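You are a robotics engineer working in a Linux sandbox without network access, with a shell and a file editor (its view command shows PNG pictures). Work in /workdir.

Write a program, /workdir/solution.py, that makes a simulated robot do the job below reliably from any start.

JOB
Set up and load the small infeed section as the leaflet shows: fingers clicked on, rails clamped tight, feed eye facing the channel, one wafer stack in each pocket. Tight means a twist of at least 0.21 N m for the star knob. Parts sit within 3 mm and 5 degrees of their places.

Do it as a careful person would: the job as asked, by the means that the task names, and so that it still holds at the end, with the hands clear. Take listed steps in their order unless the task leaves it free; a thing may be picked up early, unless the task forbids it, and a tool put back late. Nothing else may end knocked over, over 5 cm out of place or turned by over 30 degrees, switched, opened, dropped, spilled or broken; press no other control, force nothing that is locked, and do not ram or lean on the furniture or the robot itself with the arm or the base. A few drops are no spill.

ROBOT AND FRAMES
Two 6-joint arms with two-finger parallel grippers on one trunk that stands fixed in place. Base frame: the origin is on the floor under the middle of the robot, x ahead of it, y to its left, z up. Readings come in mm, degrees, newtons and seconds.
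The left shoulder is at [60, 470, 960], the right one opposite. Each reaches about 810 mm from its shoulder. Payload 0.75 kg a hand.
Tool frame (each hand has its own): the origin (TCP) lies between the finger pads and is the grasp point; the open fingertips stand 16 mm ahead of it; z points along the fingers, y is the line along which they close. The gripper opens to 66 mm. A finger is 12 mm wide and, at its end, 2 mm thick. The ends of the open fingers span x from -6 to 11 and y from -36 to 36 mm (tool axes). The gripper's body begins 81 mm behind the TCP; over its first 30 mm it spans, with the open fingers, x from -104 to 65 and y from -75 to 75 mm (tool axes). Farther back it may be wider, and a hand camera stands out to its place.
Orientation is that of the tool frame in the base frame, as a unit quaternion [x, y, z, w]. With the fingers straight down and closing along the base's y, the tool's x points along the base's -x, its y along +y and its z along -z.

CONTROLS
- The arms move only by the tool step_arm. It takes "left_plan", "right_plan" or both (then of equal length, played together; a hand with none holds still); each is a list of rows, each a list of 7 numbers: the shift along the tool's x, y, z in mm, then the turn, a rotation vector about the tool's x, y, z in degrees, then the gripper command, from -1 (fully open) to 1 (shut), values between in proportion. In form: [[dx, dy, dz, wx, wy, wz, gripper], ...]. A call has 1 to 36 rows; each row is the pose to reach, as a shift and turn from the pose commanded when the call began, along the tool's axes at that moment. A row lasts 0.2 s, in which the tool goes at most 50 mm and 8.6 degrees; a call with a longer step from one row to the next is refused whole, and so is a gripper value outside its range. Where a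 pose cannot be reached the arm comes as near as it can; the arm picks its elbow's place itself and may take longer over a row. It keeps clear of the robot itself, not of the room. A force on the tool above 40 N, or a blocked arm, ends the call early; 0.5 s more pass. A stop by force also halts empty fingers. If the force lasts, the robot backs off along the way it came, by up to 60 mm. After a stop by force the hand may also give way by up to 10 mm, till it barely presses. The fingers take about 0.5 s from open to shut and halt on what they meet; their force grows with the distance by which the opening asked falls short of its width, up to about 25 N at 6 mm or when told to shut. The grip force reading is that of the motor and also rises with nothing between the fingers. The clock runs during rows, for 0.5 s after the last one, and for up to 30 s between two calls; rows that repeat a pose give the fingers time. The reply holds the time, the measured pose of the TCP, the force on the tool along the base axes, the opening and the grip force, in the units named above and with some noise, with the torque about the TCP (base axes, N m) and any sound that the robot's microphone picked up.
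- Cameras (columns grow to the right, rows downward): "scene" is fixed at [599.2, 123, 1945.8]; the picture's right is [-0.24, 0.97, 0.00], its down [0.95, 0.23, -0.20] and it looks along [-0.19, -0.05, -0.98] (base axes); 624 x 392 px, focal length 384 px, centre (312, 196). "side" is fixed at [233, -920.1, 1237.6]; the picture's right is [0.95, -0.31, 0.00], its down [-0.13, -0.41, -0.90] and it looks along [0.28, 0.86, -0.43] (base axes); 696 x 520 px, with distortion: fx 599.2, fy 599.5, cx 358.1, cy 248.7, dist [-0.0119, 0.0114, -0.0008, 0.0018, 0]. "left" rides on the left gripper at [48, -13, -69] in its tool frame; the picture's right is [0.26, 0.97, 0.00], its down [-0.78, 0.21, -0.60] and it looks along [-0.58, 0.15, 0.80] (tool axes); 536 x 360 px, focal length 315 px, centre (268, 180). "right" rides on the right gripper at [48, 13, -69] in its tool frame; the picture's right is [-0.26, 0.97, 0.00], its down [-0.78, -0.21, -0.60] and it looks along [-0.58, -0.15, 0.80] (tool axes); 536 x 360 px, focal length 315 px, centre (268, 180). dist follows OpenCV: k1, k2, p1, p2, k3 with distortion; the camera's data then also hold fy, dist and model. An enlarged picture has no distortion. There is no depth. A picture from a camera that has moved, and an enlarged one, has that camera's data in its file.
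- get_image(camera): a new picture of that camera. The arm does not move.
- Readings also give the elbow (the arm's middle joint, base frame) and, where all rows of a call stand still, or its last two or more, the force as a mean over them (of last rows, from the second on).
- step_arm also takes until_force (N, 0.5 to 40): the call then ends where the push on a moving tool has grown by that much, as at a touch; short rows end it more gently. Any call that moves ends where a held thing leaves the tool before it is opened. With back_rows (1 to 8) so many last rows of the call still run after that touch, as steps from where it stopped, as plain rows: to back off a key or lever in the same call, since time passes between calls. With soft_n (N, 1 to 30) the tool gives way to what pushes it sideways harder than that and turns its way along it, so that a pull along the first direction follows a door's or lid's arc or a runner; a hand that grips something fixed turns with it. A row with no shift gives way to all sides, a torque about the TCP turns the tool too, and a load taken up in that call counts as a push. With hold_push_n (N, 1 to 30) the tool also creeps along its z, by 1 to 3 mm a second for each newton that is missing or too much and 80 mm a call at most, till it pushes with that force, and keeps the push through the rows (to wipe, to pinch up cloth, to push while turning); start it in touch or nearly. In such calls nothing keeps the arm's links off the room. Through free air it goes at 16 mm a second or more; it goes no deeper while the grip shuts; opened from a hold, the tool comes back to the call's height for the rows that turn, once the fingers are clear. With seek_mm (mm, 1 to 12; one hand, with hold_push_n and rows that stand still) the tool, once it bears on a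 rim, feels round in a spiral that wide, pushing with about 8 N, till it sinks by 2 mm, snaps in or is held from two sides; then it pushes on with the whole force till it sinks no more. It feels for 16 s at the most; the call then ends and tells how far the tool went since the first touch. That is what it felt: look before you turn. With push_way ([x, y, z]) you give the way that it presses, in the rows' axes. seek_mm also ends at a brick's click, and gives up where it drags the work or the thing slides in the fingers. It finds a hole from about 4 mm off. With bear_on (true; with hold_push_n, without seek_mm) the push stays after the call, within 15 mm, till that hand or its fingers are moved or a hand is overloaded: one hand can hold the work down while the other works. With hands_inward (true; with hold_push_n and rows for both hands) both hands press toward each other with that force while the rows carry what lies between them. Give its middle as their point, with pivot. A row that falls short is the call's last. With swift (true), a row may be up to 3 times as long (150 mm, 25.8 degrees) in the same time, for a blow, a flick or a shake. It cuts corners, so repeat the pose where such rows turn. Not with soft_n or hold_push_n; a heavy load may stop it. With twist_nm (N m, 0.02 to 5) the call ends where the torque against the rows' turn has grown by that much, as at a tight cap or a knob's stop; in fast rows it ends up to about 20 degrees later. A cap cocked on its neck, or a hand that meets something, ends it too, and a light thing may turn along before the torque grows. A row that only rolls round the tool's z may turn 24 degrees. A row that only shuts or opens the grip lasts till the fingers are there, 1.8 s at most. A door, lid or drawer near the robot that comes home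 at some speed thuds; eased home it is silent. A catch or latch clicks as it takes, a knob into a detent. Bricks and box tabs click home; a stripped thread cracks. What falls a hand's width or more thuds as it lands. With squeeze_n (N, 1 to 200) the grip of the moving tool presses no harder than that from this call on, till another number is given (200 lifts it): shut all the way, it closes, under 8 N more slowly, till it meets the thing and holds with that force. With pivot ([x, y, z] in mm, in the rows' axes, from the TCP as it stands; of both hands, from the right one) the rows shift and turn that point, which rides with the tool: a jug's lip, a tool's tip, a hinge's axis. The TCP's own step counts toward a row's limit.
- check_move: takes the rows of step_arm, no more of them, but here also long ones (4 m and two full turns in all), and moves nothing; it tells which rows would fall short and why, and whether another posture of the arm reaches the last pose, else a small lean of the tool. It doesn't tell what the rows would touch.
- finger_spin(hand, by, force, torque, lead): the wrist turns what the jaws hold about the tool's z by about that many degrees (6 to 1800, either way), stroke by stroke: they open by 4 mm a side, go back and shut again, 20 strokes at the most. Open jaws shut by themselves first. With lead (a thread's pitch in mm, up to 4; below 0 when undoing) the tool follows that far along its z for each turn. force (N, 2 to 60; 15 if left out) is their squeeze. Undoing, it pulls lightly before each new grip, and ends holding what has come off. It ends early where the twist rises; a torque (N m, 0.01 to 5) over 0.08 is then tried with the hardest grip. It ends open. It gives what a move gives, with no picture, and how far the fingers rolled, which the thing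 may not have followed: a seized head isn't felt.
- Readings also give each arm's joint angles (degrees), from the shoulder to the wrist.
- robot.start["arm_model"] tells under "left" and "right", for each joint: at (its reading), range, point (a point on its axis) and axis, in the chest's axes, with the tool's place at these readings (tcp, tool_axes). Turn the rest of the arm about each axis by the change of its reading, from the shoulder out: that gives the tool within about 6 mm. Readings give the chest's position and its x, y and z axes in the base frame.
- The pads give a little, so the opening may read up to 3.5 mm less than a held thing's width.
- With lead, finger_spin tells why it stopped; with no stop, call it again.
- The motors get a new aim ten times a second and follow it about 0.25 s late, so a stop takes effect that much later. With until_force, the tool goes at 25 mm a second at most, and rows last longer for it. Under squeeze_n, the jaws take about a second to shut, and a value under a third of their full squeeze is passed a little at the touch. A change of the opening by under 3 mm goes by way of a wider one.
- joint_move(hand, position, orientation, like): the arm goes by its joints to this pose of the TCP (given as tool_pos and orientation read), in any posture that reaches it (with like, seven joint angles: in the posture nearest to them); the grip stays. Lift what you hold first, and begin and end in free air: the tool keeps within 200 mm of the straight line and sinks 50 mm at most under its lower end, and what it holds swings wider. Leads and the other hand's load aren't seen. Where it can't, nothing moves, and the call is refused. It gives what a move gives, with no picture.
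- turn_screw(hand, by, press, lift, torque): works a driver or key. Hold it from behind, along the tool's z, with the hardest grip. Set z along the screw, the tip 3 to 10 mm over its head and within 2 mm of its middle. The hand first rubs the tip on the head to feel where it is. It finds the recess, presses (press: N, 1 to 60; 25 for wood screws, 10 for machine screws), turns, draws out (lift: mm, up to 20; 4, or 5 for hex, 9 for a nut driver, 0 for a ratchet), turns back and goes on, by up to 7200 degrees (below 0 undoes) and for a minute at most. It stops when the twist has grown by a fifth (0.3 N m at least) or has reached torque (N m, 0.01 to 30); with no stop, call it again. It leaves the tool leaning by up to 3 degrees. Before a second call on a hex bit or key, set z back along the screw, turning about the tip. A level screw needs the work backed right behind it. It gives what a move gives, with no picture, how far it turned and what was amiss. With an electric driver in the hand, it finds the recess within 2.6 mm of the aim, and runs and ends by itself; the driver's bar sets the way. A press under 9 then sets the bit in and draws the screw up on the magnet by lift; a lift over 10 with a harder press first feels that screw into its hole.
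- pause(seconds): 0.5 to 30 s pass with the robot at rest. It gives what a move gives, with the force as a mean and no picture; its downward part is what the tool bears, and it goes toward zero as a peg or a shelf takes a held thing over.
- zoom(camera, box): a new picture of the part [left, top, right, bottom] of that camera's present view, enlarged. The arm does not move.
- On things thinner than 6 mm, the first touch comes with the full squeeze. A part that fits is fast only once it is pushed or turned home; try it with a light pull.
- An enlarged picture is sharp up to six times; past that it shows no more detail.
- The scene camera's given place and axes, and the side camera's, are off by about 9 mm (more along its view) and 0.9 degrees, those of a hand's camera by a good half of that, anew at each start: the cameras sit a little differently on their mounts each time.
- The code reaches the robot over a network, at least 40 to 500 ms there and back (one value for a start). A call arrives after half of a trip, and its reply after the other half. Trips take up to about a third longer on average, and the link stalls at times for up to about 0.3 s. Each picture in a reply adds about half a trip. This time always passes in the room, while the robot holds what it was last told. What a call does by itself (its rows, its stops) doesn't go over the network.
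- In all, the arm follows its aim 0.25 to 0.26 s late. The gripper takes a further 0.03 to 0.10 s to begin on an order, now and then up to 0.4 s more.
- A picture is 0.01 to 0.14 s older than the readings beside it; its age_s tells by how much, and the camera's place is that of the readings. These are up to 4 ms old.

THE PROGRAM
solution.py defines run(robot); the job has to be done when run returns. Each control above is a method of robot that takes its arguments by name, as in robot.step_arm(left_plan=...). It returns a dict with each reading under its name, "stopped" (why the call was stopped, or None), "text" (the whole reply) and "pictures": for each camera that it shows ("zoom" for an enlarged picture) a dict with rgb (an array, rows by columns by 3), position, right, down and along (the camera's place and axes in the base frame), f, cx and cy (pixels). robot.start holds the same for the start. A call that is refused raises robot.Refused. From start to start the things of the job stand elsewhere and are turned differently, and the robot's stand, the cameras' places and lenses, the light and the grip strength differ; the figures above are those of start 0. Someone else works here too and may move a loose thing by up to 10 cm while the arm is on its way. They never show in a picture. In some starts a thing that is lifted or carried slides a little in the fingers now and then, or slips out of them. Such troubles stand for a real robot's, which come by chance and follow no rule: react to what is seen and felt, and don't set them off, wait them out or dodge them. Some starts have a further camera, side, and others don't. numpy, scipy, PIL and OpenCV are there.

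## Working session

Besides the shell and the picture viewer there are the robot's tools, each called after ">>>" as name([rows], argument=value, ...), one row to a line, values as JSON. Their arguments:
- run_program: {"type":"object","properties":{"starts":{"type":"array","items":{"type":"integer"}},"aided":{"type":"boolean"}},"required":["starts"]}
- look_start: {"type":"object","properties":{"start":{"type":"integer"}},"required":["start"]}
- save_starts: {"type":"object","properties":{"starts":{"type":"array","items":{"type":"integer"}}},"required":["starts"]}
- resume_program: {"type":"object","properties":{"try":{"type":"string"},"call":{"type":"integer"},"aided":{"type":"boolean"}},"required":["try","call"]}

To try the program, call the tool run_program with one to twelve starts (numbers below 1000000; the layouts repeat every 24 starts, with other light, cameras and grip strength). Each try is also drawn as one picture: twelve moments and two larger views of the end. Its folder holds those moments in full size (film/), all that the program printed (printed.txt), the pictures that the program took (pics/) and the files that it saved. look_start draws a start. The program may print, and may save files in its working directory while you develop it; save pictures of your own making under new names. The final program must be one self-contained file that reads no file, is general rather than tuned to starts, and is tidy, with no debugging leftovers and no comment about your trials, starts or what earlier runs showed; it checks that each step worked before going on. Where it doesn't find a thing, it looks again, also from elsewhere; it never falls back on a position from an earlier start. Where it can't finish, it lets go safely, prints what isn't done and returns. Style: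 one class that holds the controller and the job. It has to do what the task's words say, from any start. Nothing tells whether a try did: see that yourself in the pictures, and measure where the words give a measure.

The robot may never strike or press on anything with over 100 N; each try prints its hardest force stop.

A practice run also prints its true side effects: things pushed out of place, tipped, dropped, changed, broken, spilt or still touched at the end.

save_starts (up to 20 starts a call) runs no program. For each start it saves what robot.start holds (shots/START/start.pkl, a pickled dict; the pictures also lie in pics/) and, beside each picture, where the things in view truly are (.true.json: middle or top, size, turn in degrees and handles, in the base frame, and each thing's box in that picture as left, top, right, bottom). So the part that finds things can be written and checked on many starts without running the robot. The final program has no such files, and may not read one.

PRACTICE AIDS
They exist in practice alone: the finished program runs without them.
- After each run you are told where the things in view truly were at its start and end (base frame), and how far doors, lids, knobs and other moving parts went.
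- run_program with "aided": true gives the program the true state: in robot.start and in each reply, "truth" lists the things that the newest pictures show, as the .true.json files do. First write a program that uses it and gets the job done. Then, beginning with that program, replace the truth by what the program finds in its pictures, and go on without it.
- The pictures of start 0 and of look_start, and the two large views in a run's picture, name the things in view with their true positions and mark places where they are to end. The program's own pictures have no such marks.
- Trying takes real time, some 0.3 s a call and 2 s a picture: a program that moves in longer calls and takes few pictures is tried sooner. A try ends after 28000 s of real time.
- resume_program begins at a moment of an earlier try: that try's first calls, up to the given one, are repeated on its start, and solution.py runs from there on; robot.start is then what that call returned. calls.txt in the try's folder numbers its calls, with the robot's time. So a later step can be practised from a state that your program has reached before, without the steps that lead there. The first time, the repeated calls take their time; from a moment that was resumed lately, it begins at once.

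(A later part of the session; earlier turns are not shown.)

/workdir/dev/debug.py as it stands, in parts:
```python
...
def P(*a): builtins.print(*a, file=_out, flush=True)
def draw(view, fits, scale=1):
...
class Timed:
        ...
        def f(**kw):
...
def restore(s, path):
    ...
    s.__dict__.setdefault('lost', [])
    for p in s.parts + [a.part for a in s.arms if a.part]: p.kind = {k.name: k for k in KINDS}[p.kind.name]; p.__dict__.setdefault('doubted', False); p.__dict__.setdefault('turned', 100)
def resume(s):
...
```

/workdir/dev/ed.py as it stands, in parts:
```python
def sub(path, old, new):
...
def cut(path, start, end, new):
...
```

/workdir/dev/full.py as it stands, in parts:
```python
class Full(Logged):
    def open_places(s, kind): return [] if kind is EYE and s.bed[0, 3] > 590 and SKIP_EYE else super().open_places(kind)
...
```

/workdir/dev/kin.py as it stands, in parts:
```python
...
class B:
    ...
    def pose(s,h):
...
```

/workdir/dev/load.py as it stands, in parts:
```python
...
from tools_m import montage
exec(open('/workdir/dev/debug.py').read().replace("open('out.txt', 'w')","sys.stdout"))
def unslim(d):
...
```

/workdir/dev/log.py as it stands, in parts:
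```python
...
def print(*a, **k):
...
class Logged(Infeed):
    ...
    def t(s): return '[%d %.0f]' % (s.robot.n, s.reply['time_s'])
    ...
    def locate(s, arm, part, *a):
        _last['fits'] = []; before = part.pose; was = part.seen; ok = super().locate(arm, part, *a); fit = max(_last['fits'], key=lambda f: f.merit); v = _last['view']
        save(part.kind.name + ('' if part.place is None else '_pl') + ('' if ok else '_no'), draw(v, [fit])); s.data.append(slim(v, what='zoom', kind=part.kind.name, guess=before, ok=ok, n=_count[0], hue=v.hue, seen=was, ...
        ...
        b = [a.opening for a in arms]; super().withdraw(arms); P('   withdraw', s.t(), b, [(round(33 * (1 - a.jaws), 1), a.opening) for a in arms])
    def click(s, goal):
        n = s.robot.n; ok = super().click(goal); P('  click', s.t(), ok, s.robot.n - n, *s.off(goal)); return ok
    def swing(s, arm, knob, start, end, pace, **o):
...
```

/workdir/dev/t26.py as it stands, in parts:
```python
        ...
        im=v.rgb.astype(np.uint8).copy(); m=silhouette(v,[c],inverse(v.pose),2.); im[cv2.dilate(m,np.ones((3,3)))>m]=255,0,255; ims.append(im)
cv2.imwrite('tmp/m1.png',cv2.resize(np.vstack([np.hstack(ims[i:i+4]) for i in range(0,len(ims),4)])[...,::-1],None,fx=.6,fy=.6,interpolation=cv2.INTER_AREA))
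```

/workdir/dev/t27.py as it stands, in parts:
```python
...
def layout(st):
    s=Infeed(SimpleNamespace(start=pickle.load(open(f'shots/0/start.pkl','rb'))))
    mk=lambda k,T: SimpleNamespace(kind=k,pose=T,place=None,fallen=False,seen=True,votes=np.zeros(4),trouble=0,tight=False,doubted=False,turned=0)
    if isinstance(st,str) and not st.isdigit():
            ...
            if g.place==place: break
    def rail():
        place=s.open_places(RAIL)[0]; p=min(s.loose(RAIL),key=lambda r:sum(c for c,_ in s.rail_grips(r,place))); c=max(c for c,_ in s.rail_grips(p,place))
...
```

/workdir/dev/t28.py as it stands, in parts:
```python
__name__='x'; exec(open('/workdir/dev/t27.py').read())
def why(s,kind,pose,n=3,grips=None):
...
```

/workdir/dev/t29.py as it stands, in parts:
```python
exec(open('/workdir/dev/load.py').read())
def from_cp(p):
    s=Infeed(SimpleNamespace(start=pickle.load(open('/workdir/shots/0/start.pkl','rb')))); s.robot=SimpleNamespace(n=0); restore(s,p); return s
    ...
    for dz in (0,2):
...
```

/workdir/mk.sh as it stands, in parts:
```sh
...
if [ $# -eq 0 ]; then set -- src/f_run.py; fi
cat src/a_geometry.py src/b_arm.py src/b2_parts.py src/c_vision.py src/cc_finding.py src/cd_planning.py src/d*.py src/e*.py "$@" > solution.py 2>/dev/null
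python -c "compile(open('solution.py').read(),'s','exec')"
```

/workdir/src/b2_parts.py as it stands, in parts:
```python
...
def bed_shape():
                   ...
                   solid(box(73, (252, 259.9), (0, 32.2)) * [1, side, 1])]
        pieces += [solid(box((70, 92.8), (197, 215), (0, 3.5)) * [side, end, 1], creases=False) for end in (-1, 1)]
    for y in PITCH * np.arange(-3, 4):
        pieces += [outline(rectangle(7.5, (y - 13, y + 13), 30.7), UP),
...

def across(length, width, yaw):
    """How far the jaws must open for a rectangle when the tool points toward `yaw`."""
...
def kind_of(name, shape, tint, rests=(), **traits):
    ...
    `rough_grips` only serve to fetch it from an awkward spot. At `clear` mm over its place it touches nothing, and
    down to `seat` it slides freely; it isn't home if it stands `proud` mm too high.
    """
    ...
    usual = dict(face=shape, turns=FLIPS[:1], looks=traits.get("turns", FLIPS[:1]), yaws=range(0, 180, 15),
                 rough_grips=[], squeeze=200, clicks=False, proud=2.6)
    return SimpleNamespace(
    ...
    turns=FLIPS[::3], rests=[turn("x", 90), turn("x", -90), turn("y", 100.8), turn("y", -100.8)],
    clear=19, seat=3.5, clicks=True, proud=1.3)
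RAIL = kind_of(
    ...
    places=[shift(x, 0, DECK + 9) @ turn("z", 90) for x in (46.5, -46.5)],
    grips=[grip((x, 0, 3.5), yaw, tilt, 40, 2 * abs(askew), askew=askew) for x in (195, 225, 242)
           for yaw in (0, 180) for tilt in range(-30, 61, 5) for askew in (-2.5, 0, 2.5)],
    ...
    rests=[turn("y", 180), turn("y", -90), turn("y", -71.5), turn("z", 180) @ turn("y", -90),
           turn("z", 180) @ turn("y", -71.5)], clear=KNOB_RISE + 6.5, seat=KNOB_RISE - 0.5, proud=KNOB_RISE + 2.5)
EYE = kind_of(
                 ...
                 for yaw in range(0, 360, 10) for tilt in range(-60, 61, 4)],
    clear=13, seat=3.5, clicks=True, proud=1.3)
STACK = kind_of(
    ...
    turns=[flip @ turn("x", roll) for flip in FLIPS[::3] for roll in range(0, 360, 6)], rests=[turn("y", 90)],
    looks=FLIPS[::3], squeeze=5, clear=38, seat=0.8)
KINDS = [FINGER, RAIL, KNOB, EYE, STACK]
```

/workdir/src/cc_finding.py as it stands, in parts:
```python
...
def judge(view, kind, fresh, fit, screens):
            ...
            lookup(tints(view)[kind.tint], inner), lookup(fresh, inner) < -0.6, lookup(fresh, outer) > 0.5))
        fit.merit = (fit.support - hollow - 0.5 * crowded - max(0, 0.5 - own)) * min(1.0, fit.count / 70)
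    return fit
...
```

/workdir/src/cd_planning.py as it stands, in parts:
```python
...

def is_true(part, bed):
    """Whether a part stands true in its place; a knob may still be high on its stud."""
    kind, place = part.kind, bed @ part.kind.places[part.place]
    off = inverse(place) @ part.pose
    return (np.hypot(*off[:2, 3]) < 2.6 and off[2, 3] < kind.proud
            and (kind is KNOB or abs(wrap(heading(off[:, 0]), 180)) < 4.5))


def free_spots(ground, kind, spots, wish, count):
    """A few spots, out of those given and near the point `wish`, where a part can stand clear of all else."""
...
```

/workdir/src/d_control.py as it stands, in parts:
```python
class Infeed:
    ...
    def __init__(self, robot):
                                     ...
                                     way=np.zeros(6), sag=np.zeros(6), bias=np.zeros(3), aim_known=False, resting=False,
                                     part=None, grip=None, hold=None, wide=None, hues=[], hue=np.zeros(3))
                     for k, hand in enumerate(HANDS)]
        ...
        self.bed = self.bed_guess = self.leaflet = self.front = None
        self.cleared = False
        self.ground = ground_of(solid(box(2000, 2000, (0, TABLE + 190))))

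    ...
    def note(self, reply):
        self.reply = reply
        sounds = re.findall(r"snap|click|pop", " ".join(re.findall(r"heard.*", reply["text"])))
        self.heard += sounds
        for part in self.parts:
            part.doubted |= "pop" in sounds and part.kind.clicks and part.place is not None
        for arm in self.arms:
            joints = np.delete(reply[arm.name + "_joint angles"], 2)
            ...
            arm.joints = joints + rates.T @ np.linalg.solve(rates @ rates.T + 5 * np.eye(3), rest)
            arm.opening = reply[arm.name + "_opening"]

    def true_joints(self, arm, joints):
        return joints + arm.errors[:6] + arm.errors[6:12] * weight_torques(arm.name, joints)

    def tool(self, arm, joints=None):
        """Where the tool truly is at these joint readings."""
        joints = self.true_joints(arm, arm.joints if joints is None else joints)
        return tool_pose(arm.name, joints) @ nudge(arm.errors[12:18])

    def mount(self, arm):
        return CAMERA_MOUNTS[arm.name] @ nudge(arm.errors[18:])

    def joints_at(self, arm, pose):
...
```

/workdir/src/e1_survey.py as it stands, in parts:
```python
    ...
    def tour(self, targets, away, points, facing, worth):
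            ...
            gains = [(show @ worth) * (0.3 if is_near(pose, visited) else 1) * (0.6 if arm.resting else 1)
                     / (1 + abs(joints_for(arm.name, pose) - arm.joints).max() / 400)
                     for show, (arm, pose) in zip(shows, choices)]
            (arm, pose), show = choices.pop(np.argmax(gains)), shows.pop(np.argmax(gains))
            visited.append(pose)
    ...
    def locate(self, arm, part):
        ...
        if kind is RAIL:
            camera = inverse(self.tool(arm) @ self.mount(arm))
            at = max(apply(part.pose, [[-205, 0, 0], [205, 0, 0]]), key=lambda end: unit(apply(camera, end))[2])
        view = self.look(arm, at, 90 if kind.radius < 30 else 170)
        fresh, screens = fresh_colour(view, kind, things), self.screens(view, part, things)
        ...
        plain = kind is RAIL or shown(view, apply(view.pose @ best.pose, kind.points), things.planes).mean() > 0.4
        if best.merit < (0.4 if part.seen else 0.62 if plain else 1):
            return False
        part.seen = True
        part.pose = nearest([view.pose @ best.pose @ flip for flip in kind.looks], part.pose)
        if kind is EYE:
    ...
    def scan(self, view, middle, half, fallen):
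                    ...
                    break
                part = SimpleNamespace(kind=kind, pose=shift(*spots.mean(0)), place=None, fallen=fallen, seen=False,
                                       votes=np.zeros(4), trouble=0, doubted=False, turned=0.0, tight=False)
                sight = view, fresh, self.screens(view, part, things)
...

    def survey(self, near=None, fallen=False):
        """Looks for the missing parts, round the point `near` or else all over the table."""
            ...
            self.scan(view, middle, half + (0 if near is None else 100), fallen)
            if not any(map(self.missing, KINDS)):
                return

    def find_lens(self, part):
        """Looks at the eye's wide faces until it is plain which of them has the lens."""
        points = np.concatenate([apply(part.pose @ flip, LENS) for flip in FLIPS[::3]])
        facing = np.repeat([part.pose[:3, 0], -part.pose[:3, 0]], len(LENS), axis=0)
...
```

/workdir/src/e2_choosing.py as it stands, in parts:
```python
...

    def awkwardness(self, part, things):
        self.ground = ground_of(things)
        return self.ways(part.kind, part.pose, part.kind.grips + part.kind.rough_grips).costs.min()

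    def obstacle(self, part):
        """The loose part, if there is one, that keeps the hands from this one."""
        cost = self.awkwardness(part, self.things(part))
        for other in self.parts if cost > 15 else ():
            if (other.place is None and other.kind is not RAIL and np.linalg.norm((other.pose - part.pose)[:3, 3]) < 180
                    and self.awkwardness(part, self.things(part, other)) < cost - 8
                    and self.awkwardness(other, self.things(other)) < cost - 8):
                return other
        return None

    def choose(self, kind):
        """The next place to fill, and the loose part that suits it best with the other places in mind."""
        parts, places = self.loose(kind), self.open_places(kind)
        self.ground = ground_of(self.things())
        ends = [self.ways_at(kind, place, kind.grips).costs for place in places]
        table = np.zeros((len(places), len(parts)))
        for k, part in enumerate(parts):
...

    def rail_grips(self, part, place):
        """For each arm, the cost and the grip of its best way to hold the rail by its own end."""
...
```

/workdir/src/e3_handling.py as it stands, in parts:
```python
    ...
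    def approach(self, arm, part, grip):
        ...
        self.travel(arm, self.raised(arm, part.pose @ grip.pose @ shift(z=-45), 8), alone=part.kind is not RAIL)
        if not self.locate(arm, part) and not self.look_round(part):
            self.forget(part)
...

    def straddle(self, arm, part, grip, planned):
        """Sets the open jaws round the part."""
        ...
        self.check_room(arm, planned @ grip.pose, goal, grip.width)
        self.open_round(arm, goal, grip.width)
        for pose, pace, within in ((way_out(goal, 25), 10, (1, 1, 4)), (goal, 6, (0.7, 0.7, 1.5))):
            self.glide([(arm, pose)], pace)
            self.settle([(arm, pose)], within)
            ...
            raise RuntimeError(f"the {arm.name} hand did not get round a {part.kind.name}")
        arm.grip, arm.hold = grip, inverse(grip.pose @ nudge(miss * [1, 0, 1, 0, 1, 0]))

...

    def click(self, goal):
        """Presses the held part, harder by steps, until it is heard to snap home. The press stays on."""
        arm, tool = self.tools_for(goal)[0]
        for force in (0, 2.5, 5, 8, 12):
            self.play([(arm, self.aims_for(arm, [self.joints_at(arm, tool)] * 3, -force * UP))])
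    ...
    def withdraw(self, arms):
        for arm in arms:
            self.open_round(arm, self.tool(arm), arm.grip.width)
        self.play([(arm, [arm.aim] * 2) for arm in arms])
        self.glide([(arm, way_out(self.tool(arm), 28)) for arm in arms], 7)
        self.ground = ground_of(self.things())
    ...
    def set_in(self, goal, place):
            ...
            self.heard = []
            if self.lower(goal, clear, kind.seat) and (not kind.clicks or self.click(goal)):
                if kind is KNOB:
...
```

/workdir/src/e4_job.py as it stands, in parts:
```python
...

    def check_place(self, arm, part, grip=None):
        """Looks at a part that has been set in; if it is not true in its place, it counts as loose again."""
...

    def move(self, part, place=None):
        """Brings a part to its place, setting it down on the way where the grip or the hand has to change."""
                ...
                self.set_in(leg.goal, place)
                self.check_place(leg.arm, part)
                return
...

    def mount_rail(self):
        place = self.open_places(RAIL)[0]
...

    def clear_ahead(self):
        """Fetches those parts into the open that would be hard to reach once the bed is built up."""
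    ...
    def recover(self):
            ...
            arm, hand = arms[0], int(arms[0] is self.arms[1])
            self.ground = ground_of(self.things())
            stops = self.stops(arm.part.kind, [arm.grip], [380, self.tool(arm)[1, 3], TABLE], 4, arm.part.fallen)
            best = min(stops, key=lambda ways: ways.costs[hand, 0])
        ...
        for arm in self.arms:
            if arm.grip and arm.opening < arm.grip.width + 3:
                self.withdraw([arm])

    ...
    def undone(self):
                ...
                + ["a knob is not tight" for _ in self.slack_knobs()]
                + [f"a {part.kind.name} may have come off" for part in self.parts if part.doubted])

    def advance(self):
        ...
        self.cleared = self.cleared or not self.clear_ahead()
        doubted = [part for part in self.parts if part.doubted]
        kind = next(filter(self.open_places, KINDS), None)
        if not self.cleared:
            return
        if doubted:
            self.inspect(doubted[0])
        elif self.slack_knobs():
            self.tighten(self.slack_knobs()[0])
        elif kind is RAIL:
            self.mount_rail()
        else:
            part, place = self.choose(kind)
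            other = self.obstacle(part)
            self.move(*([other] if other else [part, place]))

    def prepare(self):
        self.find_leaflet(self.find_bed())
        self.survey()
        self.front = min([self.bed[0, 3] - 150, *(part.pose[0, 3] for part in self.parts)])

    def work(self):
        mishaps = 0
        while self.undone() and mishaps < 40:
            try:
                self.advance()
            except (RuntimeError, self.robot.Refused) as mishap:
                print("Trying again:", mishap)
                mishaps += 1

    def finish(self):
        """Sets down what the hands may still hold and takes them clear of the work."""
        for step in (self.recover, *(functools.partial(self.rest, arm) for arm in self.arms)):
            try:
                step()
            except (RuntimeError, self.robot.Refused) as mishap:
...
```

```bash
cd /workdir
cat > dev/t32.py <<'E'
exec(open('/workdir/dev/t29.py').read().split("if __name__")[0])
def last_cp(d): return max(glob.glob(f'/workdir/runs/{d}/cp_*.pkl'),key=lambda f:int(f.split('_')[-1][:-4]))
def gname(g): return 'x%.0f tilt %.0f head %.0f'%(apply(g.pose,PAD)[0],angle_between(g.pose[:3,2],-UP),heading(-g.pose[:,0]))
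if __name__=='__main__':
  for d in ('028_start0','028_start9'):
    s=from_cp(last_cp(d)); print(d,s.bed[:3,3],[a.errors[:6] for a in s.arms])
    for part in s.loose(RAIL):
        for place in s.open_places(RAIL):
            ch=s.rail_grips(part,place); print(part.pose[:3,3],heading(part.pose[:,0]),place,[(round(c,1),gname(g)) for c,g in ch])
            for arm,flip in zip(s.arms,FLIPS[::3]):
                grips=[SimpleNamespace(pose=flip@g.pose,width=g.width,cost=g.cost) for g in RAIL.grips]
                for T in (part.pose,s.bed@RAIL.places[place]):
                    c=holds(arm,s.ground,RAIL,T,grips)[0]; g=grips[c.argmin()]; print('    ',arm.name,c.min().round(1),gname(g),s.joints_at(arm,T@g.pose).round())
  s=from_cp('runs/028_start9/cp_319.pkl'); part=min(s.loose(RAIL),key=lambda r:sum(c for c,_ in s.rail_grips(r,0))); ch=s.rail_grips(part,0)
  for arm,(c,g) in zip(s.arms,ch):
    T=s.bed@RAIL.places[0]@g.pose; print(gname(g),c,s.joints_at(arm,T).round())
    for op in (46,50,54):
        pts=apply(T,hand_points(arm.name,op)); print(op,[min((pts@pl[:,:3].T+pl[:,3]).max(1).min() for pl in placed(p.kind.shape,p.pose).planes).round(1) for p in s.parts if p.kind is FINGER],pose_costs(arm,s.ground,np.array([shift(z=-5)@T]),op,9))
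E
python dev/t32.py | sed 's/np.float64//g'
```

```text
028_start0 [606.2   33.54 739.67] [array([ 0.46,  0.56, -0.6 , -2.04,  1.1 ,  3.06]), array([ 0.66,  0.11,  0.01, -0.79, -1.26, -2.67])]
[460.37  12.35 748.97] 89.88835107336828 0 [((10.0), 'x242 tilt 35 head 180'), ((inf), 'x-195 tilt 30 head 180')]
     left 0.6 x195 tilt 15 head 180 [ 38.  47.  77. -11.  65. -49.]
     left 6.7 x242 tilt 50 head 180 [   3.   65.   44.   55.   72. -105.]
     right 0.6 x-195 tilt 15 head -0 [ 40.  50.  70. -11.  71. -41.]
     right inf x-195 tilt 30 head 180 [ 18.  74.  18.  29.  78. 108.]
[460.37  12.35 748.97] 89.88835107336828 1 [((1.4), 'x195 tilt 0 head 180'), ((1.7), 'x-195 tilt 10 head -0')]
     left 0.6 x195 tilt 15 head 180 [ 38.  47.  77. -11.  65. -49.]
     left 0.7 x195 tilt 0 head 180 [ 26.  51.  58.   2.  70. -67.]
     right 0.6 x-195 tilt 15 head -0 [ 40.  50.  70. -11.  71. -41.]
     right 1.1 x-195 tilt 10 head -0 [ 28.  55.  49.  10.  72. -62.]
[379.39 -31.47 748.93] 86.86355627895217 0 [((10.1), 'x242 tilt 35 head 180'), ((inf), 'x-195 tilt 30 head 180')]
     left 0.6 x195 tilt 15 head 180 [ 48.  43.  84. -10.  63. -42.]
     left 6.7 x242 tilt 50 head 180 [   3.   65.   44.   55.   72. -105.]
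     right 0.5 x-195 tilt 15 head -0 [ 43.  36. 100. -11.  57. -32.]
     right inf x-195 tilt 30 head 180 [ 18.  74.  18.  29.  78. 108.]
[379.39 -31.47 748.93] 86.86355627895217 1 [((1.3), 'x195 tilt 0 head 180'), ((1.7), 'x-195 tilt 10 head -0')]
     left 0.6 x195 tilt 15 head 180 [ 48.  43.  84. -10.  63. -42.]
     left 0.7 x195 tilt 0 head 180 [ 26.  51.  58.   2.  70. -67.]
     right 0.5 x-195 tilt 15 head -0 [ 43.  36. 100. -11.  57. -32.]
     right 1.1 x-195 tilt 10 head -0 [ 28.  55.  49.  10.  72. -62.]
028_start9 [557.78 -11.79 739.67] [array([ 1.52,  0.48, -0.2 , -6.59, -0.25,  0.88]), array([-0.49, -0.02, -0.04,  3.54, -1.62,  2.02])]
[346.4  -21.32 748.59] 89.23802154580783 1 [((1.3), 'x195 tilt 0 head 180'), ((475.5), 'x-195 tilt 20 head -0')]
     left 0.5 x195 tilt 15 head 180 [ 49.  38.  94.  -5.  60. -34.]
     left 0.7 x195 tilt 0 head 180 [ 31.  46.  67.   7.  67. -58.]
     right 460.6 x-195 tilt 40 head 180 [ 53.  48.  84. -24.  85. 151.]
     right 0.7 x-195 tilt 0 head -0 [ 31.  45.  70.  -4.  67. -62.]
x195 tilt 25 head 180 3.2776709741976737 [ 19.  58.  46.  32.  68. -78.]
46 [(141.4), (210.0), (96.3), (290.7), (19.6), (369.0), (5.9)] [31.26]
50 [(141.4), (210.0), (96.2), (290.7), (19.5), (369.0), (5.9)] [31.26]
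54 [(141.4), (210.0), (96.2), (290.7), (19.5), (369.0), (5.9)] [31.26]
x-225 tilt 20 head 180 2.570903540115497 [17. 56. 51. 17. 71. 97.]
46 [(183.9), (109.5), (262.7), (49.7), (339.7), (5.5), (418.0)] [24.28]
50 [(183.9), (109.5), (262.7), (49.7), (339.7), (3.5), (418.0)] [24.28]
54 [(183.9), (109.5), (262.7), (49.7), (339.7), (2.4), (418.0)] [26.51]
```

```bash
cd /workdir && n=$(grep -n 'v086' runs/028_start10/out.txt | head -1 | cut -d: -f1); sed -n "$((n)),$((n+10))p" runs/028_start10/out.txt | grep -v 'CHECKP\| bed v' | sed 's/array//g' | cut -c1-185; grep 'v004' runs/028_start9/out.txt | cut -c1-150; cat > dev/t33.py <<'E'
exec(open('/workdir/dev/t32.py').read().split("\nif __name__")[0])
cps=sorted(glob.glob('runs/028_start10/cp_*.pkl'),key=lambda f:int(f.split('_')[-1][:-4]))
for f in cps:
    s=from_cp(f)
    if not s.open_places(FINGER): break
part=min(s.loose(RAIL),key=lambda r:sum(c for c,_ in s.rail_grips(r,0)))
for arm,(c,g) in zip(s.arms,s.rail_grips(part,0)): print(gname(g),c,'askew',np.arcsin(g.pose[2,1])/RAD,s.joints_at(arm,s.bed@RAIL.places[0]@g.pose).round())
D=pickle.load(open('runs/028_start3/data.pkl','rb'))['data']
for n in (36,78):
    d=[d for d in D if d['n']==n and d['what']=='zoom'][0]; v=unslim(d); v.covered[:]=0
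    pose=inverse(v.pose)@d['bed']; pts=edge_points(v,BED,pose)[0]
    cv2.imwrite(f'tmp/o{n}.png',draw(v,[SimpleNamespace(count=1,pose=pose,points=pts,met=np.ones(len(pts),bool))])[...,::-1])
montage(['tmp/o36.png','tmp/o78.png',glob.glob('runs/028_start9/v004*')[0]],'tmp/m1.png',3,0.9,['a','b','c'])
E
python dev/t33.py
```

```text
   locate v086 l rail True merit 0.94 sup 0.94 n 109 [335.9 123.6 748.8] yaw 89.2 tilt 0.1 moved [-0.3  0.4  0.5] TRUE d [-6.1  0.6 -0.2] 0.2 t0  
   locate v087 r rail True merit 0.47 sup 0.60 n 150 [336.  126.8 750.4] yaw 89.5 tilt 0.1 moved [0.  3.2 1.7] TRUE d [-6.   3.8  1.4] 0.5 t0  
  take [446 897] [(39.5, 32.9, ([-2.5,  0.8,  1.1,  0.1, -0.1,  0.2])), (39.9, 32.9, ([-0.2,  0.6,  0.2, -0.2, -0.1, -0.3]))]
   held v088 39.5 0.83 [-0.1  0.1 -0.1  0.1  0.1 -0.1] 0.84 [-0.   0.1 -0.1  0.4  0.1 -0.1] TRUE d [-5.2  0.3 -0.8] -0.2 t0
   held v090 39.9 0.88 [ 1.5 -0.3 -0.2  0.4 -0.7  0.2] 0.85 [ 1.8 -0.1 -1.6 -0.4 -0.7  0.6] TRUE d [-4.3  0.8 -0.6] -0.2 t0
  lower [459 922] True (([-0.5, -0.6, 32.7]), -0.2) (([-0.1, -0.9, 31.4]), -3.5) -> (([-0.6,  0.3, -0.6]), -3.1) (([ 0.1,  0.3, -0.6]), -1.8)
   withdraw [461 925] [39.5, 39.9] [(54.0, 53.5), (54.0, 53.9)]
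   locate v092 l rail True merit 0.85 sup 0.85 n 99 [595.8  80.5 793.1] yaw 90.0 tilt 0.1 moved [-0.5  0.5 -0.4] TRUE d [-5.2  0.5 -1.9] -0.0 t0  OFF [ 0.5  0.5 -0.4] yaw 0.0 tilt 0.0
   locate v093 r rail True merit 0.62 sup 0.81 n 122 [594.9  79.8 793.8] yaw 90.3 tilt 0.2 moved [-0.9 -0.6  0.7] TRUE d [-6.1 -0.2 -1.2] 0.3 t0  OFF [-0.1  1.4  0.3] yaw 0.4 tilt 0.2
   locate v004 r stack True merit 0.73 sup 0.84 n 94 [ 339.3 -243.1  763.7] yaw 88.7 tilt 0.0 moved [ 3.2  3.8 -0. ]   
x195 tilt 0 head 180 1.5120179713342607 askew 0.0 [ 20.  55.  49.   2.  74. -71.]
x-242 tilt 50 head -0 4.837998291857961 askew 0.0 [  14.   58.   58.   60.   61. -101.]
```

View /workdir/tmp/m1.png

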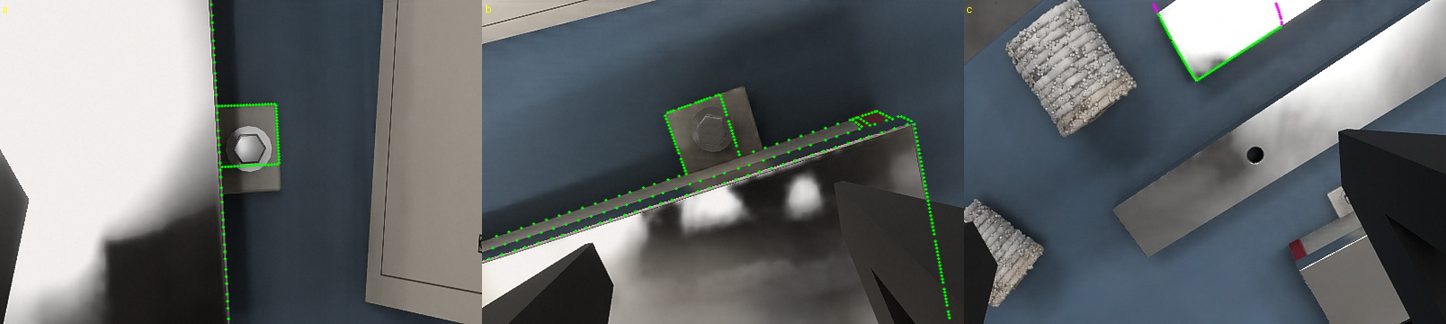

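```bash
cd /workdir; for s in 2 12 17; do echo "== $s"; grep -B5 -A5 'slipped' runs/028_start$s/out.txt | grep -v CHECKP | sed 's/array//g' | cut -c1-175; done; echo; grep -B4 'did not get round' runs/028_start2/out.txt | sed 's/array//g' | cut -c1-175;  grep -B5 -A4 'no longer' runs/028_start2/out.txt | grep -v CHECKP| sed 's/array//g' | cut -c1-175
```

```text
== 2
 ROUTE [889 2256] stack [ 485. -388.  764.] right tilt 6 head 23 w 52.0 [-0. -0. 21.] -> 0 [554.  17. 808.] tilt 54 head 180 [0.5  9.91]
   locate v130 r stack True merit 0.91 sup 0.93 n 208 [ 485.6 -387.9  763.8] yaw -67.2 tilt 6.0 moved [ 0.3 -0.1  0.1] TRUE d [-4.4 -1.9 -0.2] 1.8 t0  
  take [894 2275] [(50.9, 3.7, ([ 0.2,  0.3, -0.2, -0. , -0.2, -0.2]))]
   ! [895 2277] ['stopped in row 9 (right hand): the held thing left the tool; the commanded pose is now the measured one']
#### PRINT Trying again: a stack slipped out of the right hand
   withdraw [898 2283] [17.1] [(66.0, 66.1)]
   locate v132 r stack True merit 0.87 sup 0.90 n 173 [ 490.2 -396.7  764.4] yaw 111.7 tilt 0.9 moved [1.1 1.  0.4] TRUE d [-3.8 -0.7  0.4] -2.3 t0  
  scan v131 [901 2286] right [ 398. -360.  985.] missing [0, 0, 0, 0, 0] cpu 0.9
 ROUTE [901 2286] stack [ 562. -374.  764.] right tilt 6 head -1 w 52.0 [-0. -0. 21.] -> 0 [554.  17. 808.] tilt 54 head 180 [0.51 9.9 ]
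== 12
 ROUTE [1570 3092] stack [ 328. -533.  763.] right tilt 18 head 72 w 52.0 [-0. -0. 21.] -> 0 [548. -81. 807.] tilt 24 head -0 [0.58 8.11]
   locate v266 r stack True merit 0.88 sup 0.90 n 206 [ 328.8 -532.5  763.6] yaw -20.0 tilt 18.0 moved [0.7 0.5 0.3] TRUE d [-6.2 -1.5 -0.4] -2.0 t0  
  take [1576 3109] [(51.1, 3.9, ([-0.1, -0.7,  0.6,  0.1, -0.1,  0.1]))]
   ! [1577 3112] ['stopped in row 11 (right hand): the held thing left the tool; the commanded pose is now the measured one']
#### PRINT Trying again: a stack slipped out of the right hand
   withdraw [1580 3116] [29.8] [(66.0, 65.7)]
   locate v268 r stack True merit 0.93 sup 0.94 n 144 [ 382.2 -519.4  765.8] yaw 158.1 tilt 1.2 moved [-1.1  1.8  1.8] TRUE d [-6.8 -0.4  1.8] 2.1 t15  
  scan v267 [1583 3120] right [ 345. -508.  967.] missing [0, 0, 0, 0, 0] cpu 0.9
 ROUTE [1583 3120] stack [ 554. -597.  763.] right tilt 18 head 67 w 52.0 [-0. -0. 21.] -> 0 [548. -81. 807.] tilt 24 head -0 [0.63 8.11]
== 17
 ROUTE [873 2106] stack [ 594. -419.  764.] right tilt 6 head 37 w 52.0 [-0. -0. 21.] -> 3 [ 506. -186.  809.] tilt 0 head 0 [0.52 3.14]
   locate v135 r stack True merit 0.96 sup 0.96 n 156 [ 594.1 -420.   764.5] yaw -56.7 tilt 6.0 moved [ 0.5 -0.9  0.1] TRUE d [1.1 1.  0.5] 0.3 t0  
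  take [879 2130] [(50.5, 3.9, ([ 1.7,  0.9,  0.8, -0.1,  0.4, -0.1]))]
   ! [880 2132] ['stopped in row 8 (right hand): the held thing left the tool; the commanded pose is now the measured one']
#### PRINT Trying again: a stack slipped out of the right hand
   withdraw [883 2137] [18.3] [(66.0, 65.9)]
   locate v137 r stack True merit 0.90 sup 0.92 n 157 [ 592.1 -418.1  764.9] yaw 120.7 tilt 1.3 moved [ 0.5 -0.4  0.9] TRUE d [1.1 0.9 0.9] -2.3 t0  
  scan v136 [886 2141] right [ 522. -383.  990.] missing [0, 0, 0, 0, 0] cpu 0.9
 ROUTE [886 2141] stack [ 475. -588.  765.] right tilt 12 head -47 w 52.0 [-0. -0. 21.] -> 3 [ 506. -186.  809.] tilt 0 head 0 [0.52 3.13]

   withdraw [958 2452] [50.9] [(66.0, 65.7)]
 ROUTE [958 2452] stack [314.   8. 764.] left tilt 6 head -90 w 52.0 [-0. -0. 21.] -> 2 [555.  95. 808.] tilt 12 head 180 [0.52 7.58]
   locate v142 l stack True merit 0.82 sup 0.86 n 187 [314.5   8.4 763.8] yaw 179.8 tilt 6.0 moved [0.6 0.3 0.2] TRUE d [-0.5 -0.6 -0.2] -1.2 t15  
  take [968 2481] [(65.7, 0.1, ([ 1.2, -0.3,  4. ,  0.1,  0.3,  0.1]))]
#### PRINT Trying again: the left hand did not get round a stack
 ROUTE [655 1656] knob [402. 295. 753.] left tilt 0 head -37 w 29.5 [0. 0. 7.] -> 2 [508. 134. 816.] tilt 0 head 115 [0.48 0.81]
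   locate v100 l knob False merit -1.45 sup 0.05 n 202 [402.1 294.9 752.7] yaw 52.8 tilt 0.1 moved [0. 0. 0.]   
   locate v101 l knob False merit -1.49 sup 0.01 n 240 [402.1 294.9 752.7] yaw 52.8 tilt 0.1 moved [0. 0. 0.]   
   locate v102 l knob False merit -1.47 sup 0.03 n 181 [402.1 294.9 752.7] yaw 52.8 tilt 0.1 moved [0. 0. 0.]   
  take [664 1678] [(65.7, 0.0, ([   6.9,    5.5, -105.9,    3.4,    9.7,   19.7]))]
#### PRINT Trying again: a knob is no longer where it was
   locate v104 l knob True merit 0.81 sup 0.90 n 199 [344.3 318.8 753.7] yaw 1.6 tilt 0.3 moved [ 0.1 -0.2  0.7]   
  scan v103 [667 1684] left [433. 360. 988.] missing [0, 0, 0, 0, 0] cpu 1.1
 ROUTE [667 1684] knob [344. 319. 754.] left tilt 0 head -37 w 29.5 [0. 0. 7.] -> 2 [509. 134. 816.] tilt 0 head 115 [0.33 0.81]
```

```bash
cd /workdir && cp -r src tmp/src_028 && python - <<'E'
exec(open('dev/ed.py').read())
# --- shapes and kinds
sub('b2_parts.py','''        pieces += [solid(box((70, 92.8), (197, 215), (0, 3.5)) * [side, end, 1], creases=False) for end in (-1, 1)]
''','''        pieces += [solid(box((70, 92.8), (197, 223), (0, 3.5)) * [side, end, 1], creases=False) for end in (-1, 1)]
        pieces += [solid(drum(5, 0, 9, (84 * side, y), 6), drawn=False) for y in (-210, 210)]
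''')
sub('b2_parts.py','''def across(length, width, yaw):''','''def presses(kind):
    """Ways to press on a part's top with the lowest corner of the shut jaws."""
    return [SimpleNamespace(pose=grip(kind.rests[0][:3, 3], yaw, tilt, 0, depth=15.2).pose @ shift(-4.5 * np.sign(tilt)),
                            width=0, cost=abs(tilt) / 15) for yaw in range(0, 360, 6) for tilt in range(-70, 71, 5)]


def across(length, width, yaw):''')
sub('b2_parts.py','''down to `seat` it slides freely; it isn't home if it stands `proud` mm too high.''','''down to `seat` it slides freely. Once there, it is seen within `leeway` mm of its place along each axis.''')
sub('b2_parts.py','clicks=False, proud=2.6)','clicks=False, leeway=(3.5, 3.5, 4))')
sub('b2_parts.py','clear=19, seat=3.5, clicks=True, proud=1.3)','clear=19, seat=3.5, clicks=True)')
sub('b2_parts.py','clear=13, seat=3.5, clicks=True, proud=1.3)','clear=13, seat=3.5, clicks=True)')
sub('b2_parts.py','proud=KNOB_RISE + 2.5)','leeway=(3, 3, KNOB_RISE + 3))')
sub('b2_parts.py','squeeze=5, clear=38, seat=0.8)','squeeze=5, clear=38, seat=0.8, leeway=(2.7, 7, 4))')
cut('b2_parts.py','    grips=[grip((x, 0, 3.5), yaw, tilt, 40,','KNOB = ','''    grips=[grip((x, 0, 3.5), yaw, tilt, 40 + 0.3 * abs(askew), 1.5 * abs(askew) + 2 * (x < 150), askew=askew)
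           for x in (117, 195, 225, 242) for yaw in (0, 180) for tilt in range(-30, 61, 5)
           for askew in (0, -3, 3, -6, 6, -9, 9)],
    yaws=np.arange(78, 103, 1.5), face=solid(box(250, 20, (8.8, 9)), creases=False), clear=33, seat=-0.5,
    leeway=(7, 3.5, 3))
''')
# --- judging
sub('cc_finding.py','''        fit.merit = (fit.support - hollow''','''        crosswise = fit.met[abs(fit.way[:, 0]) < 0.9]
        support = min(fit.support, 0.3 + crosswise.sum() / (len(crosswise) + 1)) if kind is RAIL else fit.support
        fit.merit = (support - hollow''')
cut('cd_planning.py','def is_true(part, bed):','def free_spots','''def is_true(part, bed):
    """Whether a part stands true in its place; a knob may still be high on its stud."""
    off = inverse(bed @ part.kind.places[part.place]) @ part.pose
    return (abs(off[:3, 3]) < part.kind.leeway).all() and (part.kind is KNOB or abs(wrap(heading(off[:, 0]), 180)) < 5)


''')
# --- sounds
sub('cd_planning.py','part=None, grip=None, hold=None, wide=None,','low=False, part=None, grip=None, hold=None, wide=None,')
sub('cd_planning.py','        self.cleared = False\n','        self.cleared, self.pops, self.dice = False, 0, np.random.default_rng(0)\n')
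sub('d_control.py','''        sounds = re.findall(r"snap|click|pop", " ".join(re.findall(r"heard.*", reply["text"])))
        self.heard += sounds
        for part in self.parts:
            part.doubted |= "pop" in sounds and part.kind.clicks and part.place is not None
''','')
sub('d_control.py','''            arm.opening = reply[arm.name + "_opening"]
''','''            arm.opening = reply[arm.name + "_opening"]
        for sound in re.findall(r"snap|click|pop", " ".join(re.findall(r"heard.*", reply["text"]))):
            self.hear(sound)

    def hear(self, sound):
        """A pop means that a clicked part has come loose; the nearer to a hand one is, the more it is in doubt."""
        self.heard.append(sound)
        if sound == "pop":
            self.pops = 1 + self.pops * any(part.doubt for part in self.parts)
            for part in self.parts:
                if part.kind.clicks and part.place is not None:
                    part.doubt = max(1 / np.linalg.norm((self.tool(arm) - part.pose)[:3, 3]) for arm in self.arms)
''')
# --- survey
sub('e1_survey.py','''                     / (1 + abs(joints_for(arm.name, pose) - arm.joints).max() / 400)
                     for show, (arm, pose) in zip(shows, choices)]
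''','''                     / (1 + abs(joints_for(arm.name, pose) - arm.joints).max() / 400) * self.dice.uniform(0.9, 1)
                     for show, (arm, pose) in zip(shows, choices)]
''')
sub('e1_survey.py','''            camera = inverse(self.tool(arm) @ self.mount(arm))
            at = max(apply(part.pose, [[-205, 0, 0], [205, 0, 0]]), key=lambda end: unit(apply(camera, end))[2])
''','''            marks = apply(part.pose, np.outer([-225, -195, -156, 156, 195, 225], [1, 0, 0]))
            seen = apply(inverse(self.tool(arm) @ self.mount(arm)), marks)
            at = marks[np.argmax(unit(seen)[:, 2] ** 3 / np.linalg.norm(seen, axis=1))]
''')
sub('e1_survey.py','''        if best.merit < (0.4 if part.seen else 0.62 if plain else 1):
            return False
        part.seen = True
''','''        if best.merit < (0.4 if part.merit else 0.62 if plain else 1):
            return False
        part.merit = best.merit
''')
sub('e1_survey.py','''fallen=fallen, seen=False,
                                       votes=np.zeros(4), trouble=0, doubted=False, turned=0.0, tight=False)''','''fallen=fallen, merit=0.0,
                                       sure=False, votes=np.zeros(4), trouble=0, doubt=0.0, turned=0.0, tight=False)''')
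sub('e1_survey.py','''    def survey(self, near=None, fallen=False):''','''    def views_round(self, part):
        points = apply(part.pose, part.kind.points)
        return itertools.islice(self.tour([part.pose[:3, 3]], 200, points, UP, np.ones(len(points))), 2)

    def confirm(self):
        """Takes another look at each part that was not plain to see, and keeps it only if it is at the same spot."""
        for part in self.parts:
            if not part.sure and part.merit < 0.82 and part.kind is not RAIL:
                spot = part.pose[:3, 3]
                if not any(self.locate(view.arm, part) and part.merit > 0.6 and np.linalg.norm(part.pose[:3, 3] - spot) < 5
                           for view in self.views_round(part)) or clashes(part, self.things(part)):
                    self.forget(part)
            part.sure = True

    def survey(self, near=None, fallen=False):''')
sub('e1_survey.py','''            if not any(map(self.missing, KINDS)):
                return
''','''            if not any(map(self.missing, KINDS)):
                self.confirm()
            if not any(map(self.missing, KINDS)):
                return
        self.confirm()
''')
sub('e1_survey.py','''        self.ground = ground_of(self.things())
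        views = self.tour([part.pose[:3, 3]], 230''','''        self.ground = ground_of(self.things())
        views = self.tour([part.pose[:3, 3]], 230''')
# --- choosing
cut('e2_choosing.py','    def awkwardness(self, part, things):','    def choose','''    def awkwardness(self, part, things):
        self.ground = ground_of(things)
        if part.kind is RAIL:
            return max(cost for cost, _ in self.rail_grips([part.pose]))
        return self.ways(part.kind, part.pose, part.kind.grips + part.kind.rough_grips).costs.min()

    def obstacle(self, part):
        """The loose part, if there is one, that keeps the hands from this one."""
        cost = self.awkwardness(part, self.things(part))
        for other in self.parts if cost > 15 else ():
            if (other.place is None and other.kind is not RAIL
                    and np.linalg.norm((other.pose - part.pose)[:3, 3]) < 150 + part.kind.radius
                    and self.awkwardness(part, self.things(part, other)) < cost - 8
                    and self.awkwardness(other, self.things(other)) < cost - 8):
                return other
        return None

''')
sub('e2_choosing.py','''        parts, places = self.loose(kind), self.open_places(kind)
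        self.ground''','''        parts, places = self.loose(kind), self.open_places(kind)
        if kind is RAIL:
            return min(parts, key=lambda rail: self.awkwardness(rail, self.things(rail)) + 5 * rail.trouble), places[0]
        self.ground''')
cut('e2_choosing.py','    def rail_grips(self, part, place):',None,'''    def rail_grips(self, poses):
        """For each arm, the cost and the grip of its best way to hold a rail by its own end in all these poses."""
        poses = [nearest([pose @ flip for flip in FLIPS], RAIL.places[0]) for pose in poses]
        choices = []
        for arm, flip in zip(self.arms, FLIPS[::3]):
            grips = [SimpleNamespace(pose=flip @ g.pose, width=g.width, cost=g.cost) for g in RAIL.grips]
            costs = sum(holds(arm, self.ground, RAIL, pose, grips)[0] for pose in poses)
            costs += 0.3 * holds(arm, self.ground, RAIL, lifted(poses[0], RAIL_LANE), grips)[0]
            choices.append((costs.min(), grips[costs.argmin()]))
        return choices

''')
# --- handling
cut('e3_handling.py','        if not self.locate(arm, part) and not self.look_round(part):','    def straddle','''        if self.locate(arm, part):
            return
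        if part.kind is not RAIL and any(self.locate(view.arm, part) for view in self.views_round(part)):
            raise RuntimeError(f"the {part.kind.name} was hard to see")
        self.forget(part)
        self.lost.append(part.pose[:3, 3])
        raise RuntimeError(f"the {part.kind.name} is no longer where it was")

''')
sub('e3_handling.py','''        self.open_round(arm, goal, grip.width)
        for pose''','''        self.open_round(arm, goal, grip.width)
        arm.grip, arm.low = grip, True
        for pose''')
sub('e3_handling.py','arm.grip, arm.hold = grip, inverse(grip.pose @ nudge(miss * [1, 0, 1, 0, 1, 0]))','arm.hold = inverse(grip.pose @ nudge(miss * [1, 0, 1, 0, 1, 0]))')
cut('e3_handling.py','    def click(self, goal):','        for force in','''    def click(self, arm, tool):
        """Presses down at this pose, harder by steps, until a part is heard to snap home. The press stays on."""
''')
sub('e3_handling.py','self.click(goal))','self.click(*self.tools_for(goal)[0]))')
sub('e3_handling.py','''            self.open_round(arm, self.tool(arm), arm.grip.width)
''','''            self.open_round(arm, self.tool(arm), arm.grip.width)
            arm.low = False
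''')
import re
for f in ('e2_choosing.py','e3_handling.py','e4_job.py'):
    s=open('src/'+f).read(); s=re.sub(r'\ba (\{(?:part\.|arm\.part\.)?(?:kind\.)?name\})',r'the \1',s); open('src/'+f,'w').write(s)
# --- job
cut('e4_job.py','    def check_place(self','    def move(self','''    def check_place(self, arm, part, grip):
        """Looks at a part that has been set in; if it is not true in its place, it counts as loose again."""
        self.approach(arm, part, grip)
        views = self.views_round(part) if part.kind is not RAIL else ()
        if not is_true(part, self.bed) and not any(self.locate(v.arm, part) and is_true(part, self.bed) for v in views):
            part.place, part.doubt = None, 0.0
            raise RuntimeError(f"the {part.kind.name} is not true in its place")

    def press_home(self, part):
        """Presses on a part that may have come unclipped, with the tips of the shut jaws."""
        self.ground = ground_of(self.things(part))
        grips = presses(part.kind)
        ways = self.ways(part.kind, self.bed @ part.kind.places[part.place], grips)
        hand, k = np.unravel_index(ways.costs.argmin(), ways.costs.shape)
        arm, tool = self.arms[hand], ways.tools[hand, k]
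        self.check_place(arm, part, grips[k])
        self.set_jaws([arm], 0.5)
        self.travel(arm, shift(z=18) @ tool)
        self.settle([(arm, shift(z=12) @ tool)], (0.8, 0.8, 3))
        self.heard, part.doubt = [], 0.0
        self.glide([(arm, shift(z=3) @ tool)], 4)
        self.pops -= self.click(arm, tool)
        self.glide([(arm, shift(z=25) @ tool)], 7)
        for other in self.parts if self.pops <= 0 else ():
            other.doubt = 0.0

''')
sub('e4_job.py','self.check_place(leg.arm, part)','self.check_place(leg.arm, part, leg.grip)')
cut('e4_job.py','    def mount_rail(self):','    def clear_ahead','''    def mount_rail(self, part, place):
        goal = self.bed @ RAIL.places[place]
        part.pose = nearest([part.pose @ flip for flip in FLIPS], goal)
        self.ground = ground_of(self.things(part))
        costs, grips = zip(*self.rail_grips([part.pose, goal]))
        if max(costs) > HOPELESS:
            raise RuntimeError("there is no way to bring the rail to its place")
        for arm in self.arms:
            self.rest(arm)
        self.take(part, list(zip(self.arms, grips)))
        self.set_in(goal, place)
        for arm in self.arms:
            self.check_place(arm, part, arm.grip)

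''')
sub('e4_job.py','''            if arm.grip and arm.opening < arm.grip.width + 3:
''','''            if arm.low:
''')
sub('e4_job.py','if part.doubted])','if part.doubt])')
cut('e4_job.py','        doubted = [part for part in self.parts if part.doubted]','    def prepare','''        if not self.cleared:
            return
        if any(part.doubt for part in self.parts):
            self.press_home(max(self.parts, key=lambda part: part.doubt))
        elif self.slack_knobs():
            self.tighten(self.slack_knobs()[0])
        else:
            part, place = self.choose(next(filter(self.open_places, KINDS)))
            other = self.obstacle(part)
            if other:
                self.move(other)
            elif part.kind is RAIL:
                self.mount_rail(part, place)
            else:
                self.move(part, place)

''')
cut('e4_job.py','    def work(self):','    def finish','''    def work(self):
        """Goes on step by step; after three mishaps in a row it looks for all loose parts afresh."""
        mishaps = in_a_row = 0
        while self.undone() and mishaps < 40 and in_a_row < 12:
            try:
                self.advance()
                in_a_row = 0
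            except (RuntimeError, self.robot.Refused) as mishap:
                print("Trying again:", mishap)
                mishaps, in_a_row = mishaps + 1, in_a_row + 1
                if in_a_row % 3 == 0:
                    self.parts, self.lost = [part for part in self.parts if part.place is not None], []

''')
sub('dev/log.py','was = part.seen','was = part.merit')
sub('dev/log.py','''    def click(s, goal):
        n = s.robot.n; ok = super().click(goal); P('  click', s.t(), ok, s.robot.n - n, *s.off(goal)); return ok''','''    def click(s, arm, tool):
        n = s.robot.n; ok = super().click(arm, tool); P('  click', s.t(), ok, s.robot.n - n, (s.tool(arm) - tool)[:3, 3].round(1), s.reply[arm.name + '_force'], 'pops', s.pops); return ok''')
sub('dev/debug.py',"p.__dict__.setdefault('doubted', False); p.__dict__.setdefault('turned', 100)","[p.__dict__.setdefault(*kv) for kv in dict(doubt=0., merit=1., sure=True).items()]\n    for a in s.arms: a.__dict__.setdefault('low', False)")
sub('dev/t27.py','seen=True','merit=1,sure=True'); sub('dev/t27.py','doubted=False','doubt=0')
cut('dev/t27.py','    def rail():','        if c>11','''    def rail(p,place):
        s.ground=ground_of(s.things(p)); c=max(c for c,_ in s.rail_grips([p.pose,s.bed@RAIL.places[place]]))
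''')
E
./mk.sh && grep -n 'RuntimeError(' solution.py | cut -c1-140 | head -30; for s in 2 6 12 17; do grep -A3 'ROUTE.*stack' runs/028_start$s/out.txt | grep 'ROUTE\|take\|left the' | sed 's/array//g' | awk '/ROUTE/{match($0,/w [0-9.]+ \[[^]]*\]/); printf "| %s %s ", $0~/left/?"L":"R", substr($0,RSTART+2,RLENGTH-2)} /take/{printf "%s%s", $4,$5} /left the/{printf " SLIP"}'; echo; done | sed 's/-0\./0/g; s/ 0\./0/g; s/  */ /g'
```

```text
1077:        raise RuntimeError(f"the {arm.name} arm is held up")
1240:        raise RuntimeError("the infeed bed was not found")
1474:            raise RuntimeError(f"there is no way to bring a {kind.name} to its place")
1507:                raise RuntimeError(f"a {name} slipped out of the {arm.name} hand")
1518:            raise RuntimeError(f"the {arm.name} hand's grip has to be planned anew")
1528:            raise RuntimeError(f"a {part.kind.name} is no longer where it was")
1534:            raise RuntimeError(f"a {part.kind.name} was hard to see")
1547:            raise RuntimeError(f"the {arm.name} hand did not get round a {part.kind.name}")
1561:            raise RuntimeError(f"a grip on a {part.kind.name} failed")
1578:            raise RuntimeError(f"a {kind.name} sits askew in the {arm.name} hand")
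1637:                raise RuntimeError("a rail is held up")
1666:        raise RuntimeError(f"a {kind.name} does not go into its place")
1730:            raise RuntimeError("a knob does not run down tight")
1741:            raise RuntimeError(f"a {part.kind.name} is not true in its place")
1765:        raise RuntimeError(f"a {part.kind.name} gets no nearer to its place")
1772:            raise RuntimeError("there is no way to bring a rail to its place")
1797:                raise RuntimeError("not all parts are to be found")
| R 52.0 [0 0 21.] [(50.9,3.7, SLIP| R 52.0 [0 0 21.] [(50.5,5.1,| R 52.0 [0 0 21.] [(50.9,4.7,| R 52.0 [0.0 8.] [(50.9,4.2,| L 52.0 [0 0 21.] [(65.7,0.1,| R 52.0 [0.0 8.] [(50.9,3.3,| L 52.0 [0 0 21.] [(50.9,3.9,| R 52.0 [0 0 21.] [(50.9,3.7,| R 52.0 [0.0 8.] [(50.9,3.7,| L 52.0 [0 0 21.] [(50.9,3.6,| R 52.0 [0 0 21.] [(50.9,6.4,
| R 52.0 [0 0 21.] [(51.0,3.6,| R 52.0 [0 0 21.] [(51.2,3.5,| R 52.0 [0.0 8.] [(51.2,4.2,| L 52.0 [0 0 21.] [(50.4,6.0,| R 48.4 [0 0 4.] [(46.8,6.3,| R 48.4 [-1. 0 4.] [(47.1,4.2,| L 52.0 [0 0 21.] [(50.4,5.7,| R 48.4 [0 0 4.] [(46.5,6.2,
| R 52.0 [0 0 21.] [(51.1,3.9, SLIP| R 52.0 [0 0 21.] [(51.1,4.3,| R 52.0 [0 0 21.] [(50.8,3.5,| R 52.0 [0 0 21.] [(51.1,3.5,| R 52.0 [0 0 21.] [(51.1,3.6,| R 48.4 [0 0 4.] [(46.8,5.3,| L 52.0 [0 0 21.] [(50.8,3.7,| R 52.0 [0 0 21.] [(50.8,3.8,
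| R 52.0 [0 0 21.] [(50.5,5.1,| R 52.0 [0 0 21.] [(51.0,5.4,| R 52.0 [0.0 8.] [(51.0,3.2,| L 52.0 [0 0 21.] [(50.7,4.1,| R 52.0 [0 0 21.] [(50.5,3.9, SLIP| R 52.0 [0 0 21.] [(50.7,5.0,| R 52.0 [0.0 8.] [(50.5,5.6,| L 52.0 [0 0 21.] [(50.5,4.7,| R 52.0 [0 0 21.] [(50.3,4.3,Traceback (most recent call last):
  File "<stdin>", line 38, in <module>
  File "<string>", line 3, in sub
AssertionError: ('/workdir/src/cd_planning.py', 'part=None, grip=None, hold=None, wide=None,', 0)
```

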